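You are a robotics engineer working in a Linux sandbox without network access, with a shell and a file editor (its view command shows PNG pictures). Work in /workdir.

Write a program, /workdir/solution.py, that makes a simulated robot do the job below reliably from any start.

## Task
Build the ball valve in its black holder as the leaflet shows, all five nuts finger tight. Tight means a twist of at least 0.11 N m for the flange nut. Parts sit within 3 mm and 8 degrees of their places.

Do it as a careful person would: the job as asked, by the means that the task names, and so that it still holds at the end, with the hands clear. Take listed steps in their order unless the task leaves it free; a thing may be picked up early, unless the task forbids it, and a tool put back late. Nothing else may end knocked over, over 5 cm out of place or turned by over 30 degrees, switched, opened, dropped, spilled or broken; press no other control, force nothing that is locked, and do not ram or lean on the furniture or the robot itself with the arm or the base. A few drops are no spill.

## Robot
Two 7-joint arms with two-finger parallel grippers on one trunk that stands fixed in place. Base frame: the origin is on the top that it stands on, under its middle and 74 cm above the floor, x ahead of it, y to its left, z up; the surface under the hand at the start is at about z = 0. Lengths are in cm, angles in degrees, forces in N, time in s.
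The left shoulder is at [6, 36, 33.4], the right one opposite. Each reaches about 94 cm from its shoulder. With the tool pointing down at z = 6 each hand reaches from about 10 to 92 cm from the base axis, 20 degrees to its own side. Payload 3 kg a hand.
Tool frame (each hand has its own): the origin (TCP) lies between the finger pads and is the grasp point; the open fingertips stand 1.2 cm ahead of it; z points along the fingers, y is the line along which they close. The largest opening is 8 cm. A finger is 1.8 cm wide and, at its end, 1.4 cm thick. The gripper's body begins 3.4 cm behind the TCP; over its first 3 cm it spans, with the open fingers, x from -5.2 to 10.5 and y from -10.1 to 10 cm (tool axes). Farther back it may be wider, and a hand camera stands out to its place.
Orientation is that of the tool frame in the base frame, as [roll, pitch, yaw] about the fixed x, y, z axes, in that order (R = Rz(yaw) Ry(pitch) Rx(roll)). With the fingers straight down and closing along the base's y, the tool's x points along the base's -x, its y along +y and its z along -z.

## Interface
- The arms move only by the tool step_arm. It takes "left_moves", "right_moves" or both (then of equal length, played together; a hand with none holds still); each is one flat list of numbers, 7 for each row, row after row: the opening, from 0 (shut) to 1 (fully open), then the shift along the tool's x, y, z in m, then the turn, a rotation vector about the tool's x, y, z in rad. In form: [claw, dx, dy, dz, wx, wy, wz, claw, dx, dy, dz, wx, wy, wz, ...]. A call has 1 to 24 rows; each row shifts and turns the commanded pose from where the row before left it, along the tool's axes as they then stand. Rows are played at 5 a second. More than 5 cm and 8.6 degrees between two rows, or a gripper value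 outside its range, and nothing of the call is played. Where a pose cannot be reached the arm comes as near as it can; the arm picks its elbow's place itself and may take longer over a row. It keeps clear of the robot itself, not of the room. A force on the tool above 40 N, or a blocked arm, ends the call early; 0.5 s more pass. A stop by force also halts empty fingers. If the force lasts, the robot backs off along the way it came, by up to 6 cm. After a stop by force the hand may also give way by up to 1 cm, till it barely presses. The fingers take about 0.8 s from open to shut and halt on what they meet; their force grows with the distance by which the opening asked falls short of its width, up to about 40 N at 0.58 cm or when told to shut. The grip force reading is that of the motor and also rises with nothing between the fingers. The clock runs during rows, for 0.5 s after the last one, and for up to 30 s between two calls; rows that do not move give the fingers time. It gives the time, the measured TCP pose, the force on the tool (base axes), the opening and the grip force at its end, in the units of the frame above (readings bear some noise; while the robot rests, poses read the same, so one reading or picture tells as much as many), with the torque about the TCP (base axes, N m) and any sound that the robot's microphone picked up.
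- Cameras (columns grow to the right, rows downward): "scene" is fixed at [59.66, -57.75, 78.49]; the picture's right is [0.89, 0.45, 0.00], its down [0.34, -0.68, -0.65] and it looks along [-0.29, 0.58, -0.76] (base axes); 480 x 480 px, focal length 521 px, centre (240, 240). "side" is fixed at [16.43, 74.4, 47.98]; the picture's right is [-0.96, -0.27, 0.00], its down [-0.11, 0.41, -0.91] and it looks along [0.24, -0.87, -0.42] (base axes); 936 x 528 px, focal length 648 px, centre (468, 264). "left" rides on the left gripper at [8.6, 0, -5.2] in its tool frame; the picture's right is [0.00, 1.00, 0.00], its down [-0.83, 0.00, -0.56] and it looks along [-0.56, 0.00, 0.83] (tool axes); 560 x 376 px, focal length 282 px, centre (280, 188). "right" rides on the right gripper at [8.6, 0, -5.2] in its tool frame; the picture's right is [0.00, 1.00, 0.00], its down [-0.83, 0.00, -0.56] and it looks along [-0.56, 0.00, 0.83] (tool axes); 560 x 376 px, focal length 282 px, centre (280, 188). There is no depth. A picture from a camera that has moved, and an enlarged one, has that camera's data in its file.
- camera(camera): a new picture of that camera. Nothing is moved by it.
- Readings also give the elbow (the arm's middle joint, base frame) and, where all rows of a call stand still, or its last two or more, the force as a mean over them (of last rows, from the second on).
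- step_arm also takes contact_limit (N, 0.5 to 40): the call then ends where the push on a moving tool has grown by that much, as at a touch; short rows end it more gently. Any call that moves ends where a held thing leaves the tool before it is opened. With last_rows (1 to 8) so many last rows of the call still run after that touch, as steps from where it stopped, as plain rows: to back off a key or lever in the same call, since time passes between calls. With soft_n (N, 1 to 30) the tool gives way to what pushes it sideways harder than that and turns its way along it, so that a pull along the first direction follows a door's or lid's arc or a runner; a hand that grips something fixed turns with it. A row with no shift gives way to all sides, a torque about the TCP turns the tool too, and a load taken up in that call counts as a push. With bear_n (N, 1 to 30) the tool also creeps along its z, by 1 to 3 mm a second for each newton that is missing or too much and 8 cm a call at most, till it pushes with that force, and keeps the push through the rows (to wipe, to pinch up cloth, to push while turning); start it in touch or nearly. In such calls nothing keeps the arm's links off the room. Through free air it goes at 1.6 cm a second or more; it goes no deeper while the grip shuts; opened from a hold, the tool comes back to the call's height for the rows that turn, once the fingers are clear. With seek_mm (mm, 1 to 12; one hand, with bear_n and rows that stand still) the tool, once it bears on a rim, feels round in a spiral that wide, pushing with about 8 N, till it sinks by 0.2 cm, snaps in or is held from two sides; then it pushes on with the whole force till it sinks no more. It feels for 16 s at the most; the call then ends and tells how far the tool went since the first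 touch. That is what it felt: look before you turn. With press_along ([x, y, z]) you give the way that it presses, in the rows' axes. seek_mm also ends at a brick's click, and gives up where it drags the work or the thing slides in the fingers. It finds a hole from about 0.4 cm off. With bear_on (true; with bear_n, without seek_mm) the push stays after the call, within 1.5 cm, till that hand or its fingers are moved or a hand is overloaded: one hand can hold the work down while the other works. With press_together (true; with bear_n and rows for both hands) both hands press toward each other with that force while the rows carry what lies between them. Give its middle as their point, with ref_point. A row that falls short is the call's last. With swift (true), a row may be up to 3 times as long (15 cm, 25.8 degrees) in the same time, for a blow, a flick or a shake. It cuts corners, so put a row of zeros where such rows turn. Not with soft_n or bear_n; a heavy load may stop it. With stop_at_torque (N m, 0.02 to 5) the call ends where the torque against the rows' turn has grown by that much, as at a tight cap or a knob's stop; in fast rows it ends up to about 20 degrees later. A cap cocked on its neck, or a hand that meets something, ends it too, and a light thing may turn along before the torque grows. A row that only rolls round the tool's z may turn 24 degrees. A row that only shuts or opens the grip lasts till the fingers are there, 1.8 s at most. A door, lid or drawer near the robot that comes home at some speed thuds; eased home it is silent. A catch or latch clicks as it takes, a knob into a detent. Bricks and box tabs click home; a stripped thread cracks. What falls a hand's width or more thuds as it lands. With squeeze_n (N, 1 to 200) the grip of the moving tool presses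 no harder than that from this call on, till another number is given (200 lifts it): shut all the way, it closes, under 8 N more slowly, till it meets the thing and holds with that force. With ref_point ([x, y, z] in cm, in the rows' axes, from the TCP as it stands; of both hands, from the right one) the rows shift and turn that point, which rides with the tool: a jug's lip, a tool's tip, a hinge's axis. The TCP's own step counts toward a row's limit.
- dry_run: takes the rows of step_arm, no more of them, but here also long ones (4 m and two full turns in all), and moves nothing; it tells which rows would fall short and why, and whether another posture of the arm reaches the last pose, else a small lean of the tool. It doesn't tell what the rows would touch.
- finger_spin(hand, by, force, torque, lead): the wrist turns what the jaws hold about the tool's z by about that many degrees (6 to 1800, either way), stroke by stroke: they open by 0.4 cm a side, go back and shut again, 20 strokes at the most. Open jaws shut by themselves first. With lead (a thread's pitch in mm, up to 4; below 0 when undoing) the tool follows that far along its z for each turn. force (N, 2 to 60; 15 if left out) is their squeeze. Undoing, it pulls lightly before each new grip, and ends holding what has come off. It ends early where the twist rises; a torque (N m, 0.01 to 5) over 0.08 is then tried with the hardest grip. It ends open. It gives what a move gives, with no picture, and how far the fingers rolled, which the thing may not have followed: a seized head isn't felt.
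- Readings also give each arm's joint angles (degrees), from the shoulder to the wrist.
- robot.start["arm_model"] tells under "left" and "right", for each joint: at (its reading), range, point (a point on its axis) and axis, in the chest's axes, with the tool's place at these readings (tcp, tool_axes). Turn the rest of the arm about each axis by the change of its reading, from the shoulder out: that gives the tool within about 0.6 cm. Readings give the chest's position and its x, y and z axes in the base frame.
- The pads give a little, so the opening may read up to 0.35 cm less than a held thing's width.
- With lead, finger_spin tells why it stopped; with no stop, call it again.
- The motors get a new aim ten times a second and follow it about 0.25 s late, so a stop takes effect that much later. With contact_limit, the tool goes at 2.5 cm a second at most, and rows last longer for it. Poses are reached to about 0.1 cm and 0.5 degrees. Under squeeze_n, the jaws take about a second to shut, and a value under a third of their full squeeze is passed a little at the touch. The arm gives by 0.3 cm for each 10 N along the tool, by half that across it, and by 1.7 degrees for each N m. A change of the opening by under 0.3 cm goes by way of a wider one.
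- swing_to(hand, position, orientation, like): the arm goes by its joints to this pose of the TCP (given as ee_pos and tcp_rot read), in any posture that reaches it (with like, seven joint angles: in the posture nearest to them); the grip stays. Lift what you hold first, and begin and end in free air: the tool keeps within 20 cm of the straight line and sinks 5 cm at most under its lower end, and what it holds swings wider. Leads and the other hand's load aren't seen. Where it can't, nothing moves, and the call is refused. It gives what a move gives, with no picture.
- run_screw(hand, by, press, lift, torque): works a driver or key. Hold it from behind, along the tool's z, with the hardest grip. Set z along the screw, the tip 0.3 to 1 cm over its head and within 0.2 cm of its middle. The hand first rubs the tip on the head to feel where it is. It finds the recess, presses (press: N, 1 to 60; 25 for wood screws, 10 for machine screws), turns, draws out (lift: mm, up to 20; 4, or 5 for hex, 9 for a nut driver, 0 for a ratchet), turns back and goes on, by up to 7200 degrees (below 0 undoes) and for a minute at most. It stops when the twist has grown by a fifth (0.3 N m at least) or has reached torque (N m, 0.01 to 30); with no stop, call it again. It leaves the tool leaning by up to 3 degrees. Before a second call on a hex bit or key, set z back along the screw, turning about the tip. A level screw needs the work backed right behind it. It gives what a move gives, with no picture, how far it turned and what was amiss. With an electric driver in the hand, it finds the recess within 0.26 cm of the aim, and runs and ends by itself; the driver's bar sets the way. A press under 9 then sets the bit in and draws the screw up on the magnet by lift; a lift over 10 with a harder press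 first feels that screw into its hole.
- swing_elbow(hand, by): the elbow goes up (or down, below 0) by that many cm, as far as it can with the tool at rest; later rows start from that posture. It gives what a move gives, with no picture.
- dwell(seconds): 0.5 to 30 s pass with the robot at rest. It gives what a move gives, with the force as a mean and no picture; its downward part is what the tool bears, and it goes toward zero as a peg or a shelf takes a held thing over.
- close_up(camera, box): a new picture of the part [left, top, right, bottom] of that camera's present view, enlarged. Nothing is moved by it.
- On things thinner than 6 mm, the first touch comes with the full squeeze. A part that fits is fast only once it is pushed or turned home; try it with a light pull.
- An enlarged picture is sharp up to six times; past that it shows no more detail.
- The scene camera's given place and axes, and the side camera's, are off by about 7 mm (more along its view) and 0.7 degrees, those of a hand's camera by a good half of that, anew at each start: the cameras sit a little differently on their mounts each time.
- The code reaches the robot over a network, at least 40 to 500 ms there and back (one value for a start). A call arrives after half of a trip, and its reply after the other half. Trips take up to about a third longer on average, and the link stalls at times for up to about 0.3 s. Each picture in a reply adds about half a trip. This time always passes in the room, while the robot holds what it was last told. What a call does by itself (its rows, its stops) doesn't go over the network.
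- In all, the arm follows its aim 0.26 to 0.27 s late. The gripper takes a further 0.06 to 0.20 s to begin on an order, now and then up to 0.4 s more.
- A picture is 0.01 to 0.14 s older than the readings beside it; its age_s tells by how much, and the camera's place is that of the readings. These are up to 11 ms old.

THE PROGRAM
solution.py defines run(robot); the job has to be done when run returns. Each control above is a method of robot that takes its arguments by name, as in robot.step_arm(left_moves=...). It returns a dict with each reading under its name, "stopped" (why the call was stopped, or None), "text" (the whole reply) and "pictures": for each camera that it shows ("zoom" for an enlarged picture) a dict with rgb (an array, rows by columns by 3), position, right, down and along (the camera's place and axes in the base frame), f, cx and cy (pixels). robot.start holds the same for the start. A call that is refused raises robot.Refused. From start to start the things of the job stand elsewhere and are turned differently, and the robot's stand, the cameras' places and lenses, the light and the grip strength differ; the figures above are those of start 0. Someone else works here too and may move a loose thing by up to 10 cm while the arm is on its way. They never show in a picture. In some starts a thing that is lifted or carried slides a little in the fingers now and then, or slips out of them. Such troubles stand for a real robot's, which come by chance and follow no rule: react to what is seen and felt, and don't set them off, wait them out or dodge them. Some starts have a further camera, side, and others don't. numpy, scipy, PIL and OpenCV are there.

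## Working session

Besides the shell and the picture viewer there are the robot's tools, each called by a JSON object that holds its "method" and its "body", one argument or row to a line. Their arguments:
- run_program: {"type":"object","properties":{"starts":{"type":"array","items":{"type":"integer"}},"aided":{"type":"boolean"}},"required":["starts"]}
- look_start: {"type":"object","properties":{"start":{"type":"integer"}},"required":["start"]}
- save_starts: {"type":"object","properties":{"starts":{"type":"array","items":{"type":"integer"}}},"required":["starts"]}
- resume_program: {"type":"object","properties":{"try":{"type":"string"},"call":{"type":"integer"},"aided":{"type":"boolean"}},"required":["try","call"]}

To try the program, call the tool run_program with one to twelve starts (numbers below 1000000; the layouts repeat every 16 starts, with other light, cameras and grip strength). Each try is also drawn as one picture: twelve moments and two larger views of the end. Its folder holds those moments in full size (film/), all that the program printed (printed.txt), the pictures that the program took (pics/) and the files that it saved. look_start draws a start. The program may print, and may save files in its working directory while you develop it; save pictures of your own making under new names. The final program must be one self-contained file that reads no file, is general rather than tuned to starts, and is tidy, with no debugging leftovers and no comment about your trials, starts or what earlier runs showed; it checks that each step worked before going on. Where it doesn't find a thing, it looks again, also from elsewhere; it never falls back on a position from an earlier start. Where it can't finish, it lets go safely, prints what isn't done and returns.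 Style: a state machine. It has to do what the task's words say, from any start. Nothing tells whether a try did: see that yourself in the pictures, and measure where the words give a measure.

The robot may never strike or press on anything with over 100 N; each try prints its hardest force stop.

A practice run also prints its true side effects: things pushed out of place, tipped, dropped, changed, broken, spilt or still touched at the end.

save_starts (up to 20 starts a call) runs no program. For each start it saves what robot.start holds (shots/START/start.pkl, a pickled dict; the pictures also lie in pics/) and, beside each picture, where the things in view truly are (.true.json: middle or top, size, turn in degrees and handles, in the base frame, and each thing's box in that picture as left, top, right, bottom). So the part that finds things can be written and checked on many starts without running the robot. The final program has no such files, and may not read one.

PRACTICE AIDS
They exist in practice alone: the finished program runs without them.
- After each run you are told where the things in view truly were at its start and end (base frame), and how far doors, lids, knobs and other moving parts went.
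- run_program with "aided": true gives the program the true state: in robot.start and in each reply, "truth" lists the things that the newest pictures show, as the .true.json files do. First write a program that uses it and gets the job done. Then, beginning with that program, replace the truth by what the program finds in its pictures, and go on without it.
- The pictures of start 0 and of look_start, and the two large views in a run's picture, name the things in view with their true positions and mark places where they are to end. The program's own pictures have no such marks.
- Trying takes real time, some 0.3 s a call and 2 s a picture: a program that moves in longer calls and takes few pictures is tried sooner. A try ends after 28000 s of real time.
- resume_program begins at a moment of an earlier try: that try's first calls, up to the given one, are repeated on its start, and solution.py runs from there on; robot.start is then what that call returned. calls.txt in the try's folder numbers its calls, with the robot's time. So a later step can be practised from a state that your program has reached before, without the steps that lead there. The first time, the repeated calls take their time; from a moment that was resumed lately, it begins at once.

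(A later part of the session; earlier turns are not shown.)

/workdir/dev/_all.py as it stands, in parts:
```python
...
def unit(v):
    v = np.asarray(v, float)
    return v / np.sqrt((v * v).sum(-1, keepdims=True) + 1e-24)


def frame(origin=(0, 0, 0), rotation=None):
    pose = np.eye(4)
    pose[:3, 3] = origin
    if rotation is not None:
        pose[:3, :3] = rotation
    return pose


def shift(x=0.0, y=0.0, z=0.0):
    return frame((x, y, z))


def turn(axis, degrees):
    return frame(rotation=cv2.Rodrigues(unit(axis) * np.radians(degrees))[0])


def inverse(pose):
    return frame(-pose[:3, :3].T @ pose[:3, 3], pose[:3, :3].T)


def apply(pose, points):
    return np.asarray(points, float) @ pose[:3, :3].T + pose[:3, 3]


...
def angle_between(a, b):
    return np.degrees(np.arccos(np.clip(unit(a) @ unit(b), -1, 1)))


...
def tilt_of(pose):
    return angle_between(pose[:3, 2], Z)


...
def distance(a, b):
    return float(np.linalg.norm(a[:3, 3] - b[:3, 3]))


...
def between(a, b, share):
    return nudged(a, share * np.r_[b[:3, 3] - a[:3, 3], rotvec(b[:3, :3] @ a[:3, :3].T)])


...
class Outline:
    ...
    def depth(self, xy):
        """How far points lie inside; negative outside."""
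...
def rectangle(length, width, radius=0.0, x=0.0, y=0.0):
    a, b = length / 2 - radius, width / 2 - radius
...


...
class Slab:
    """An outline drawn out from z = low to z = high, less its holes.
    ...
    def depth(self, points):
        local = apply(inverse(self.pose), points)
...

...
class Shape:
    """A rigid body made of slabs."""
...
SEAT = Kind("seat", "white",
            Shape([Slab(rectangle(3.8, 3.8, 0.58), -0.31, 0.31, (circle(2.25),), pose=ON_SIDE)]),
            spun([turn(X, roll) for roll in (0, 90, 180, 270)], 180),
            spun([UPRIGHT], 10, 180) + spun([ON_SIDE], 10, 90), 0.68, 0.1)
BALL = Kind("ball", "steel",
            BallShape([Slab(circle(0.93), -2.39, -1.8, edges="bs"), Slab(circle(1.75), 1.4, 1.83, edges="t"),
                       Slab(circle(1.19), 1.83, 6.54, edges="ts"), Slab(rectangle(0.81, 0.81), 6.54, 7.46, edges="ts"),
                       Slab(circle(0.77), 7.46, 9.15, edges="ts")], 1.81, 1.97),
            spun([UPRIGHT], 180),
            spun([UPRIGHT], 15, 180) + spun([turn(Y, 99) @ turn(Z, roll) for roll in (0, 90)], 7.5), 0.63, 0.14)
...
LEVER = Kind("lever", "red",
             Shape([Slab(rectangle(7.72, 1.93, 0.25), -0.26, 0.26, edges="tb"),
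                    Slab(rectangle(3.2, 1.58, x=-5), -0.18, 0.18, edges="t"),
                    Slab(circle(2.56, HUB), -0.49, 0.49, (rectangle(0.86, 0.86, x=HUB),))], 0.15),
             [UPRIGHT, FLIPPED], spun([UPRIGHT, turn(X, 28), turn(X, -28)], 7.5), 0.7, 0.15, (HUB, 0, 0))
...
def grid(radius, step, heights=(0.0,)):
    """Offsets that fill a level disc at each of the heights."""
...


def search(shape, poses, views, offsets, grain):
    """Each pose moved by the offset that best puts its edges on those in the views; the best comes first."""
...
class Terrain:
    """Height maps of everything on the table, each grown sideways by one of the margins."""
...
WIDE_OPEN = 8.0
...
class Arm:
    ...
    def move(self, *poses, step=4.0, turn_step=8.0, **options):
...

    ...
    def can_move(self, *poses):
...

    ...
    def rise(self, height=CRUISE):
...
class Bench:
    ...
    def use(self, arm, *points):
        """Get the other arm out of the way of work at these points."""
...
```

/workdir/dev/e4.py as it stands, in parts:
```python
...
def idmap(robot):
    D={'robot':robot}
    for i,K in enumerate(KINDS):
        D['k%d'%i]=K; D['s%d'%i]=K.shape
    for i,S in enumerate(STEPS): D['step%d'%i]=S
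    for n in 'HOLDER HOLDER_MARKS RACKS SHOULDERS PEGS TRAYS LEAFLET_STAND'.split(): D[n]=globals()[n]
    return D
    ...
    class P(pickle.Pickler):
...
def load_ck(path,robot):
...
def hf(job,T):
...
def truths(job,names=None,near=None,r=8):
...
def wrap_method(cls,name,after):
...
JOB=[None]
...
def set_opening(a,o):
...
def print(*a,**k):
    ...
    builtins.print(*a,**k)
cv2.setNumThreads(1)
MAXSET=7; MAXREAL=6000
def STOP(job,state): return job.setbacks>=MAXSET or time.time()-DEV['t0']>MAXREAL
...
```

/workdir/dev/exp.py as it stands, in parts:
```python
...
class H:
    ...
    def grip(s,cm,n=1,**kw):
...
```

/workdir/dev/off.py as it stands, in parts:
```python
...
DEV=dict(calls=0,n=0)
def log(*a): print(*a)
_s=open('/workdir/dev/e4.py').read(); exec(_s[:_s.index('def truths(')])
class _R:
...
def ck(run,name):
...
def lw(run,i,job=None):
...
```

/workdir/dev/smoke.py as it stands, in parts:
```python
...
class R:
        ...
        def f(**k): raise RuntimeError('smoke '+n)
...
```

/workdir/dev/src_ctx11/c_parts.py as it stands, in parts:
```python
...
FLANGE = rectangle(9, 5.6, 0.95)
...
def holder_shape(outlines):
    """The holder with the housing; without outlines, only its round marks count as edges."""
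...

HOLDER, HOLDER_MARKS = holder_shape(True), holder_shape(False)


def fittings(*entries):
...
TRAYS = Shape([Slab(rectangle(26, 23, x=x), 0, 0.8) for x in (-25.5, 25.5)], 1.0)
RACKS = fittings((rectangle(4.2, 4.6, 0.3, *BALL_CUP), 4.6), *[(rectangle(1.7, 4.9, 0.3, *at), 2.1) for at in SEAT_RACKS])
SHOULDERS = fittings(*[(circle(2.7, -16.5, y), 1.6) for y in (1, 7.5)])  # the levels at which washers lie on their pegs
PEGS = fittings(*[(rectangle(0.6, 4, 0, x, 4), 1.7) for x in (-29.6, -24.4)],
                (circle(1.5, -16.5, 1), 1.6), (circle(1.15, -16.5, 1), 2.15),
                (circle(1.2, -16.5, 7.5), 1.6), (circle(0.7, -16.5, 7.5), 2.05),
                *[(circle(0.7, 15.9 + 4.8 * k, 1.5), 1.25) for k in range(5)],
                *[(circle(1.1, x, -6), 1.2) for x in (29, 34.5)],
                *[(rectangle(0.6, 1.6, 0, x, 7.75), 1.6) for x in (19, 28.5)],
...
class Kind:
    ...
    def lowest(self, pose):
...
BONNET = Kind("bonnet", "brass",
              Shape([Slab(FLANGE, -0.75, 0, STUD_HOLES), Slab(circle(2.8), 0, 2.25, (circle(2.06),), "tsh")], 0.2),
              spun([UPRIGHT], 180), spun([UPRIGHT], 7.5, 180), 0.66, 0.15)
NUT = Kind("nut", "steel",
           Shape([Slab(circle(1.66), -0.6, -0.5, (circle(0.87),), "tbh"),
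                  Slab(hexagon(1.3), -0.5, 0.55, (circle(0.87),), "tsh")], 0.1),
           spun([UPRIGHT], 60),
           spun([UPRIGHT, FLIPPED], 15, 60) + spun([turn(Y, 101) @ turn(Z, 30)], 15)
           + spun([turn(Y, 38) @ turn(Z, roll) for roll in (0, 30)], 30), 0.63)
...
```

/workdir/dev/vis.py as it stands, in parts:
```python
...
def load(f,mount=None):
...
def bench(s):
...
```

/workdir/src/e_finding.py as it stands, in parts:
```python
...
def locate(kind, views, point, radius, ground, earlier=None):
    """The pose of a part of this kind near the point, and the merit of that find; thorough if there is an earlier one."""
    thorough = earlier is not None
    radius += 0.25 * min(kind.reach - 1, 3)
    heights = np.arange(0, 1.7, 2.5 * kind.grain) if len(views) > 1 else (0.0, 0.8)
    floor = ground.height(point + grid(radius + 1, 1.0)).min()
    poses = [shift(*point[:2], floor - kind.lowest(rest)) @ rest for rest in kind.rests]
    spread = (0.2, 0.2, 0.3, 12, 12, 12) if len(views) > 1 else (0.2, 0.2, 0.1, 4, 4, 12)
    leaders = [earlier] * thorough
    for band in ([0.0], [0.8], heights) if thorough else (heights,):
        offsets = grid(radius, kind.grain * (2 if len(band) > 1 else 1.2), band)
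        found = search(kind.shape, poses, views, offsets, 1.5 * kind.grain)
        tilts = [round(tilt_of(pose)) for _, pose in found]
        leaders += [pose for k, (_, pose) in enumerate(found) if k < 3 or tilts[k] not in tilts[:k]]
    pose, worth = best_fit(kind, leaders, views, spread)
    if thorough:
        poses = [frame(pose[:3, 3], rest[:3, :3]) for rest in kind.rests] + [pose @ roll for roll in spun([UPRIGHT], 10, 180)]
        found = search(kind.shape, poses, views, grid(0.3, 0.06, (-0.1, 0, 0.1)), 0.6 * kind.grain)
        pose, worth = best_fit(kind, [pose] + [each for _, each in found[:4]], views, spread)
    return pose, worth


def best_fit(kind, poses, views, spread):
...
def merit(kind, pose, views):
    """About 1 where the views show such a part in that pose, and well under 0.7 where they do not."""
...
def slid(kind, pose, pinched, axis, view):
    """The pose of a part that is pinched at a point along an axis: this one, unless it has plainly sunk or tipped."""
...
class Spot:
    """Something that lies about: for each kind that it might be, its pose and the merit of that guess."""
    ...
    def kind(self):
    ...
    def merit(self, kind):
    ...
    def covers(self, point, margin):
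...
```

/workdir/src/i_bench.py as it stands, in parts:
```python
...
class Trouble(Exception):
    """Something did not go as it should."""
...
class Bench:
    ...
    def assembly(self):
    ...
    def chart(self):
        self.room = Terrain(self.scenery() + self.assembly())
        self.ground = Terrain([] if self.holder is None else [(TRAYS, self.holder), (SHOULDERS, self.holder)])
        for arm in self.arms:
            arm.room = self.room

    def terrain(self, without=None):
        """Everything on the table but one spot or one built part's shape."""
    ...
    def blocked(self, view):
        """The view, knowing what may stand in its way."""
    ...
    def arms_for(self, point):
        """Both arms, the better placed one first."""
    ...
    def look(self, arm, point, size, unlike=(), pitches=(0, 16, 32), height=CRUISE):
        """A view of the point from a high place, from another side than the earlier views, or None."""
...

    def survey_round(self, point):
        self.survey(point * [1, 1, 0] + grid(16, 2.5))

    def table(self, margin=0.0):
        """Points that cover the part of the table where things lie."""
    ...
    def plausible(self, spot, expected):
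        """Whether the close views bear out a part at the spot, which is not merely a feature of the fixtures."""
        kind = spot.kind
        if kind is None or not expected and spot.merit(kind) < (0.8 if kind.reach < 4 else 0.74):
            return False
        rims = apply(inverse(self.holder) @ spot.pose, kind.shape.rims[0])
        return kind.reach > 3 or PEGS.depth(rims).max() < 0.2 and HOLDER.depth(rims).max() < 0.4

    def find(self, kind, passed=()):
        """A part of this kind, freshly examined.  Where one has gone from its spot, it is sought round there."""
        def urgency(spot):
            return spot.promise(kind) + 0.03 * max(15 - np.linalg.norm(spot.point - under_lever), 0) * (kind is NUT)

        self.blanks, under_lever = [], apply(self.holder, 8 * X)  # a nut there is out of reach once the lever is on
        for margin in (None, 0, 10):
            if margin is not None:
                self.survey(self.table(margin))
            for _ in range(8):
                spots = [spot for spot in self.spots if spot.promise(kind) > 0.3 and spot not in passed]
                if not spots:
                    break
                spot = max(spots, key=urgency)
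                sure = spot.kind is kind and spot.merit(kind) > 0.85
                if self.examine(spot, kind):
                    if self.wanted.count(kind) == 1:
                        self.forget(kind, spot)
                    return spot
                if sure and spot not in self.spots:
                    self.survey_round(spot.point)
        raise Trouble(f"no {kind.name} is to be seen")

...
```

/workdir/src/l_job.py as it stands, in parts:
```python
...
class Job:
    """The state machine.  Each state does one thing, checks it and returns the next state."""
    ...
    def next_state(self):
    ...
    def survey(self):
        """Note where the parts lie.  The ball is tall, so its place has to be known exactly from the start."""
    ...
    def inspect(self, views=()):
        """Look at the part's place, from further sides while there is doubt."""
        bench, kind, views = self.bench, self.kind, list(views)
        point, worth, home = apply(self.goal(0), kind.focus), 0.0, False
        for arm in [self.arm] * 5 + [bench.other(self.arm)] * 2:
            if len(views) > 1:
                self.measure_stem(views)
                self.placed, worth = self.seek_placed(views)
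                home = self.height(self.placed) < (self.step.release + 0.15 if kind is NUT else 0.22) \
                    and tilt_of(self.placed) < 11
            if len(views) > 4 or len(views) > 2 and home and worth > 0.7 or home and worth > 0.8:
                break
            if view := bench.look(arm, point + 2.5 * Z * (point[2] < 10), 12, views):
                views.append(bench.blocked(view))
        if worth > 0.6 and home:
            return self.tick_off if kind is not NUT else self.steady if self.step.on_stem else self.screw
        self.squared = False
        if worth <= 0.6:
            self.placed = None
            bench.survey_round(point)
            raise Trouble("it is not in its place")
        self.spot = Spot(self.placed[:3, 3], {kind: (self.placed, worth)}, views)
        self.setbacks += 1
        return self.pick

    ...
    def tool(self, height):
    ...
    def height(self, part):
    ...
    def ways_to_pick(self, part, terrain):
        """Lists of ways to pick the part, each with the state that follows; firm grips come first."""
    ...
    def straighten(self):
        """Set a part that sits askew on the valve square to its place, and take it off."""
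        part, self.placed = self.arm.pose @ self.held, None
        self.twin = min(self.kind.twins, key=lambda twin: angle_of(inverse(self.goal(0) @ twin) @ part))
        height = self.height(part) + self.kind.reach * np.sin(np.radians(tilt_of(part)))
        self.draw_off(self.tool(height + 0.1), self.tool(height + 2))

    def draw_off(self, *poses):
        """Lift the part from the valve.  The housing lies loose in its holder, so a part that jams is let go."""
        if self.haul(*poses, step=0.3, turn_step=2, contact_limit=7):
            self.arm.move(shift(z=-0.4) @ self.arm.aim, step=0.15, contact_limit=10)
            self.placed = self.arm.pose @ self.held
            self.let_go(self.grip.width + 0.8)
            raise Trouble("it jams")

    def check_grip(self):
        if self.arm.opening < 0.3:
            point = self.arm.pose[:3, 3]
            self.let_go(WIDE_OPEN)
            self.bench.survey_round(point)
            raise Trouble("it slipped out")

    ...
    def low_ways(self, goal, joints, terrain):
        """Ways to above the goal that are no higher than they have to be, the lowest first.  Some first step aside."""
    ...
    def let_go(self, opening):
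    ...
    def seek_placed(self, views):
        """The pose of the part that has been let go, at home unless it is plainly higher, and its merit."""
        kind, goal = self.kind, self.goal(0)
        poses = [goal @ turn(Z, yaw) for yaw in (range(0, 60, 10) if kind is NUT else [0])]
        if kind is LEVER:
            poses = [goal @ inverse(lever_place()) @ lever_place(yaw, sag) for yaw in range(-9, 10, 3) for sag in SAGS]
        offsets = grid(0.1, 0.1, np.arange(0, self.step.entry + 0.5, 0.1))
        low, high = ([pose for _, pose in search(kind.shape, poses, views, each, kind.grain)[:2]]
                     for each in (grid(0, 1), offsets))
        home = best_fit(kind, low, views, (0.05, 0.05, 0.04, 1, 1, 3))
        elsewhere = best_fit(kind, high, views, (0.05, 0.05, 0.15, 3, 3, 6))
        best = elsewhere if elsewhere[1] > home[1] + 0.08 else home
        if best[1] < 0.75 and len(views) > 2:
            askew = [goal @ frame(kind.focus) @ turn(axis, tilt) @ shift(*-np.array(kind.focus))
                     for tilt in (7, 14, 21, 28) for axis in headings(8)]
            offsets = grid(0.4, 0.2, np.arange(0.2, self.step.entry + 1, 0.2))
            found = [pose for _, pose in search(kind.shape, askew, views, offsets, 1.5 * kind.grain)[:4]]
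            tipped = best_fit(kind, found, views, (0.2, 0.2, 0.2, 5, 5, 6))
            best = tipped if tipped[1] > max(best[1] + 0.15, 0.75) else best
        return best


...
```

```bash
cd /workdir; cp -r src dev/src_ctx12; python3 - <<'E'
from dev.sub import sub
sub('src/c_parts.py','''HOLDER, HOLDER_MARKS = holder_shape(True), holder_shape(False)
''','''HOLDER, HOLDER_MARKS = holder_shape(True), holder_shape(False)
LEDGES = Shape([Slab(rectangle(15.8, 9.8), 0, 1.3), Slab(FLANGE, 5.55, 6.25)], 1.0)  # where a fallen part may lie on it
''')
sub('src/e_finding.py','''    floor = ground.height(point + grid(radius + 1, 1.0)).min()
''','''    under = ground.height(point + grid(radius + 1, 1.0))
    floor = under.min(where=under > point[2] - 5, initial=point[2])
''')
sub('src/i_bench.py','''        self.ground = Terrain([] if self.holder is None else [(TRAYS, self.holder), (SHOULDERS, self.holder)])
''','''        levels = [(shape, self.holder) for shape in (TRAYS, SHOULDERS, LEDGES) if self.holder is not None]
        self.ground = Terrain(levels + [(Shape(BONNET.shape.slabs[:1]), pose) for pose in self.built.get(BONNET.shape, [])])
''')
sub('src/i_bench.py','''    def survey_round(self, point):
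        self.survey(point * [1, 1, 0] + grid(16, 2.5))
''','''    def survey_round(self, point, kind):
        """Look for a part that was last known to be at or above the point."""
        self.survey(point * [1, 1, 0] + grid(16, 2.5))
        if np.linalg.norm((point - self.holder[:3, 3])[:2]) < 20:
            self.survey_valve(kind)

    def survey_valve(self, kind):
        """Look from all round for a small part that has fallen on the valve, on its holder or close beside that."""
        middle, views, found = apply(self.holder, 3 * Z), [], []
        for arm in self.arms_for(middle) if kind.reach < 3 else ():
            while len(views) < 4 and (view := self.look(arm, middle, 24, views)):
                views.append(self.blocked(view))
        tiles = itertools.product(np.arange(-11, 12, 2.2), np.arange(-7.7, 8, 2.2), [0])
        offsets = grid(1.6, 2 * kind.grain)
        for point in apply(self.holder, list(tiles)) if views else ():
            levels = self.ground.height(point + offsets)
            for level in np.unique(levels):
                poses = [shift(*point[:2], level - kind.lowest(rest)) @ rest for rest in kind.rests]
                ranked = search(kind.shape, poses, views, offsets[levels == level], 1.5 * kind.grain)
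                found += [entry for entry in ranked[:3] if self.has_room(kind, entry[1])][:1]
        fits = [best_fit(kind, [pose], views, (0.2, 0.2, 0.2, 12, 12, 12))
                for _, pose in sorted(found, key=lambda entry: -entry[0])[:25]]
        for pose, worth in sorted(fits, key=lambda entry: -entry[1])[:3]:
            known = any(spot.kind and spot.covers(pose[:3, 3], 0.3) for spot in self.spots)
            if worth > 0.65 and self.has_room(kind, pose) and not known:
                self.spots.append(Spot(pose[:3, 3], {kind: (pose, worth)}))
''')
sub('src/i_bench.py','''        rims = apply(inverse(self.holder) @ spot.pose, kind.shape.rims[0])
        return kind.reach > 3 or PEGS.depth(rims).max() < 0.2 and HOLDER.depth(rims).max() < 0.4
''','''        return kind.reach > 3 or self.has_room(kind, spot.pose)

    def has_room(self, kind, pose):
        """Whether a part could be in this pose without standing inside a peg or the valve."""
        rims = apply(pose, kind.shape.rims[0, ::2])
        bodies = [(PEGS, self.holder, 0.2), (HOLDER, self.holder, 0.4)] + [(*body, 0.3) for body in self.assembly()]
        twice = any(distance(pose, built) < 0.7 for built in self.built.get(kind.shape, []))
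        return not twice and all(shape.depth(apply(inverse(at), rims)).max() < slack for shape, at, slack in bodies)
''')
sub('src/i_bench.py','''            if margin is not None:
                self.survey(self.table(margin))
''','''            if margin is not None:
                self.survey(self.table(margin))
            if margin == 0:
                self.survey_valve(kind)
''')
sub('src/i_bench.py','self.survey_round(spot.point)','self.survey_round(spot.point, kind)')
sub('src/l_job.py','bench.survey_round(point)\n            raise Trouble("it is not in its place")','bench.survey_round(point, kind)\n            raise Trouble("it is not in its place")')
sub('src/l_job.py','self.bench.survey_round(point)','self.bench.survey_round(point, self.kind)')
sub('src/l_job.py','''            askew = [goal @ frame(kind.focus) @ turn(axis, tilt) @ shift(*-np.array(kind.focus))
                     for tilt in (7, 14, 21, 28) for axis in headings(8)]
''','''            askew = [goal @ frame(kind.focus) @ turn(axis, tilt) @ turn(Z, yaw) @ shift(*-np.array(kind.focus))
                     for tilt in (7, 14, 21, 28, 38, 50) for axis in headings(12) for yaw in (0, 20, 40)[:1 + 2 * (kind is NUT)]]
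''')
sub('src/l_job.py','''        height = self.height(part) + self.kind.reach * np.sin(np.radians(tilt_of(part)))
        self.draw_off(self.tool(height + 0.1), self.tool(height + 2))
''','''        height = self.height(part) + self.kind.reach * np.sin(np.radians(tilt_of(part)))
        if tilt_of(part) > 30:  # it merely hangs on the top of a stud or of the stem
            self.draw_off(frame(unit(part[:3, 2] + Z) * 2) @ self.arm.aim)
        else:
            self.draw_off(self.tool(height + 0.1), self.tool(height + 2))
''')
sub('dev/e4.py',"'HOLDER HOLDER_MARKS RACKS","'HOLDER HOLDER_MARKS LEDGES RACKS")
E
cat > /tmp/b.py <<'E'
exec(open('/workdir/dev/off.py').read())
j,_=ck('029_start79','0774')
V=[lw('029_start79',i,j) for i in range(206,211)]
for n in (3,4,5):
    t0=time.process_time(); P,w=j.seek_placed(V[:n]); print(hf(j,P),'%.2f'%w,'%.1fs'%(time.process_time()-t0))
j.spot=Spot(P[:3,3],{NUT:(P,w)},V); j.placed=P
for O,on in j.ways_to_pick(P,j.bench.terrain(j.spot)):
    print(on.__name__,[(o.arm.name,round(o.cost,1),o.grip.width,round(angle_between(o.tool[:3,2],-Z))) for o in O])
j,_=ck('029_start79','0763'); v=lw('029_start79',204,j); tool=v.raw['tool']
held0=turn(Y,-39.2)@j.held; held0[:3,3]=[0.04,0,1.01]
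A=slid(NUT,tool@held0,apply(tool@held0,j.grip.centre),tool[:3,1],v); print((inverse(tool)@A)[:3,3],tilt_of(A))
E
export OMP_NUM_THREADS=1; python3 /tmp/b.py
```

```text
[-3.64 -1.43  8.71] yaw 8.6 tilt 50.0 1.11 2.2s
[-3.69 -1.35  8.77] yaw 9.1 tilt 50.3 1.01 2.3s
[-3.69 -1.35  8.76] yaw 6.2 tilt 51.0 1.05 2.9s
carry [('left', np.float64(2.9), 1.3, 45), ('left', np.float64(3.0), 1.3, 22), ('right', np.float64(3.5), 1.3, 38), ('left', np.float64(3.5), 1.3, 22), ('left', np.float64(3.5), 1.3, 41), ('left', np.float64(3.5), 1.3, 51)]
put_down [('left', np.float64(2.2), 1.3, 45), ('left', np.float64(2.4), 1.3, 22), ('right', np.float64(2.8), 1.3, 45), ('right', np.float64(2.8), 1.3, 45), ('left', np.float64(2.8), 1.3, 22), ('left', np.float64(2.8), 1.3, 41)]
carry [('left', np.float64(2.6), 1.3, 49), ('right', np.float64(2.9), 1.3, 37), ('left', np.float64(3.1), 1.3, 48), ('right', np.float64(3.2), 1.3, 37), ('left', np.float64(3.2), 1.3, 49), ('left', np.float64(3.3), 1.3, 48)]
put_down [('left', np.float64(2.0), 1.3, 49), ('right', np.float64(2.4), 1.3, 37), ('left', np.float64(2.5), 1.3, 48), ('right', np.float64(2.6), 1.3, 49), ('right', np.float64(2.6), 1.3, 49), ('left', np.float64(2.7), 1.3, 48)]
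carry [('left', np.float64(2.9), 1.3, 45), ('left', np.float64(3.0), 1.3, 22), ('right', np.float64(3.5), 1.3, 38), ('left', np.float64(3.5), 1.3, 22), ('left', np.float64(3.5), 1.3, 41), ('left', np.float64(3.5), 1.3, 51)]
put_down [('left', np.float64(2.2), 1.3, 45), ('left', np.float64(2.4), 1.3, 22), ('right', np.float64(2.8), 1.3, 45), ('right', np.float64(2.8), 1.3, 45), ('left', np.float64(2.8), 1.3, 22), ('left', np.float64(2.8), 1.3, 41)]
[ 0.043 -0.001  0.748] 0.6759293599658973
```

```bash
cd /workdir; python3 - <<'E'
from dev.sub import sub
sub('src/l_job.py','self.let_go(WIDE_OPEN)','self.let_go(self.grip.width + 0.8)')
s=open('dev/e4.py').read()
inj='''
# ---- stress test: drop parts on the way
DONE=set(); RNG=[None]
_bring=Job.bring
def bring(j,options,rise,terrain):
    key=len(j.todo); rng=RNG[0]=RNG[0] or np.random.default_rng(int(abs(j.bench.holder[:2,3].sum())*1e6))
    if abs(rise[2,3]-2)>1e-3 and key not in DONE and options:
        DONE.add(key)
        if rng.random()<(0.35 if j.kind in (SEAT,BALL,BONNET) else 0.6):
            o=options[0]; hover=rise@o.tool; j.bench.use(j.arm,hover[:3,3])
            w=next((w for w in j.low_ways(hover,o.joints,terrain)[:3] if j.arm.can_move(*w)),None)
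            if w:
                fine=[(k,between(w[k],w[k+1],s)) for k in range(len(w)-1) for s in (0,.25,.5,.75)]
                r=[np.linalg.norm(((p@j.held)[:3,3]-j.bench.holder[:3,3])[:2]) for _,p in fine]
                near=rng.random()<0.7 and j.kind.reach<2
                ok=[f for f,d in zip(fine,r) if ((d>5 or BONNET.shape in j.bench.built) and d<9 if near else d>8+j.kind.reach/2)]
                if ok:
                    k,p=ok[rng.integers(len(ok))]; j.arm.move(*w[:k+1],p)
                    log('  DROP',j.kind.name,'at',hf(j,j.arm.pose@j.held)); j.arm.set_opening(j.grip.width+1); j.arm.set_opening(0); j.check_grip()
    return _bring(j,options,rise,terrain)
Job.bring=bring
def screw(j): return j.tick_off
def steady(j): return j.screw
def finish(j): return None
Job.screw,Job.steady,Job.finish=screw,steady,finish
wrap_method(Bench,'survey_valve',lambda b,r,pre,kind: log('  valve v%d'%DEV['n'],' '.join('%s%.2f%s'%(s.kind.name[:4] if s.kind else '?',s.merit(kind),apply(inverse(b.holder),s.point).round(1)) for s in b.spots if kind in s.guesses and not s.views and np.linalg.norm(s.point-b.holder[:3,3])<15),'|',truths(JOB[0],[kind.name],b.holder[:3,3],15)))
_adv=Job.advance
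FAILS={}
def advance(j,state):
    if state.__name__=='recover' and j.todo: FAILS[len(j.todo)]=FAILS.get(len(j.todo),0)+(2.5 if LAST[0].endswith('is to be seen') else 1)
    if j.todo and j.held is None and state.__name__ in ('find','inspect','square_up') and (FAILS.get(len(j.todo),0)>=3.5 and LAST[0].endswith('is to be seen') or j.setbacks>=8):
        log('  SKIP',j.kind.name)
        if j.kind in (BALL,BONNET,LEVER): return None
        j.bench.wanted.remove(j.kind); j.todo.pop(0); j.setbacks,j.passed,j.placed=0,[],None
        return j.next_state()
    return _adv(j,state)
Job.advance=advance
LAST=['']
_print=print
def print(*a,**k): LAST[0]=str(a[0]); _print(*a,**k)
'''
s=s.replace('cv2.setNumThreads(1)\n',inj+'cv2.setNumThreads(1)\n').replace('MAXSET=7; MAXREAL=6000','MAXSET=11; MAXREAL=3900')
open('dev/e6.py','w').write(s)
E
sh dev/mk.sh dev/e6.py; export OMP_NUM_THREADS=1; cat > /tmp/b.py <<'E'
exec(open('/workdir/dev/off.py').read())
import time
fs=sorted(glob.glob('/workdir/runs/029_start79/ck*_find.pkl')); f=[f for f in fs if int(f.split('ck')[-1][:4])>900][0]
j,_=load_ck(f,_R()); n=DEV['n']; print(f,n,j.kind.name)
V=iter([lw('029_start79',i) for i in range(n-1,n-30,-1) if (lambda p:p['size'] and 9<p['size']<20 and np.linalg.norm((p['point']-j.bench.holder[:3,3])[:2])<6)(pickle.load(open('/workdir/runs/029_start79/v%03d.pkl'%i,'rb')))])
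j.bench.look=lambda *a,**k: next(V,None)
j.bench.spots=[]
t0=time.process_time(); j.bench.survey_valve(NUT); print(time.process_time()-t0,[(hf(j,s.guesses[NUT][0]),round(s.merit(NUT),2)) for s in j.bench.spots])
print(apply(inverse(j.bench.holder),[29.8,-8.2,8.2]))
E
python3 /tmp/b.py
```

```text
[11 0s] RECOVER seat cpu 1 real 0 rss 101
[11 0s]   PRINT left: 15 sim 0 cpu 1

/workdir/runs/029_start79/ck0912_find.pkl 241 nut
33.31595563 [('[-3.57  0.02  8.25] yaw -153.6 tilt 100.3', 1.07), ('[-11.96   6.49   0.72] yaw 109.6 tilt 99.9', 0.72)]
[-2.115 -0.752  8.2  ]
```

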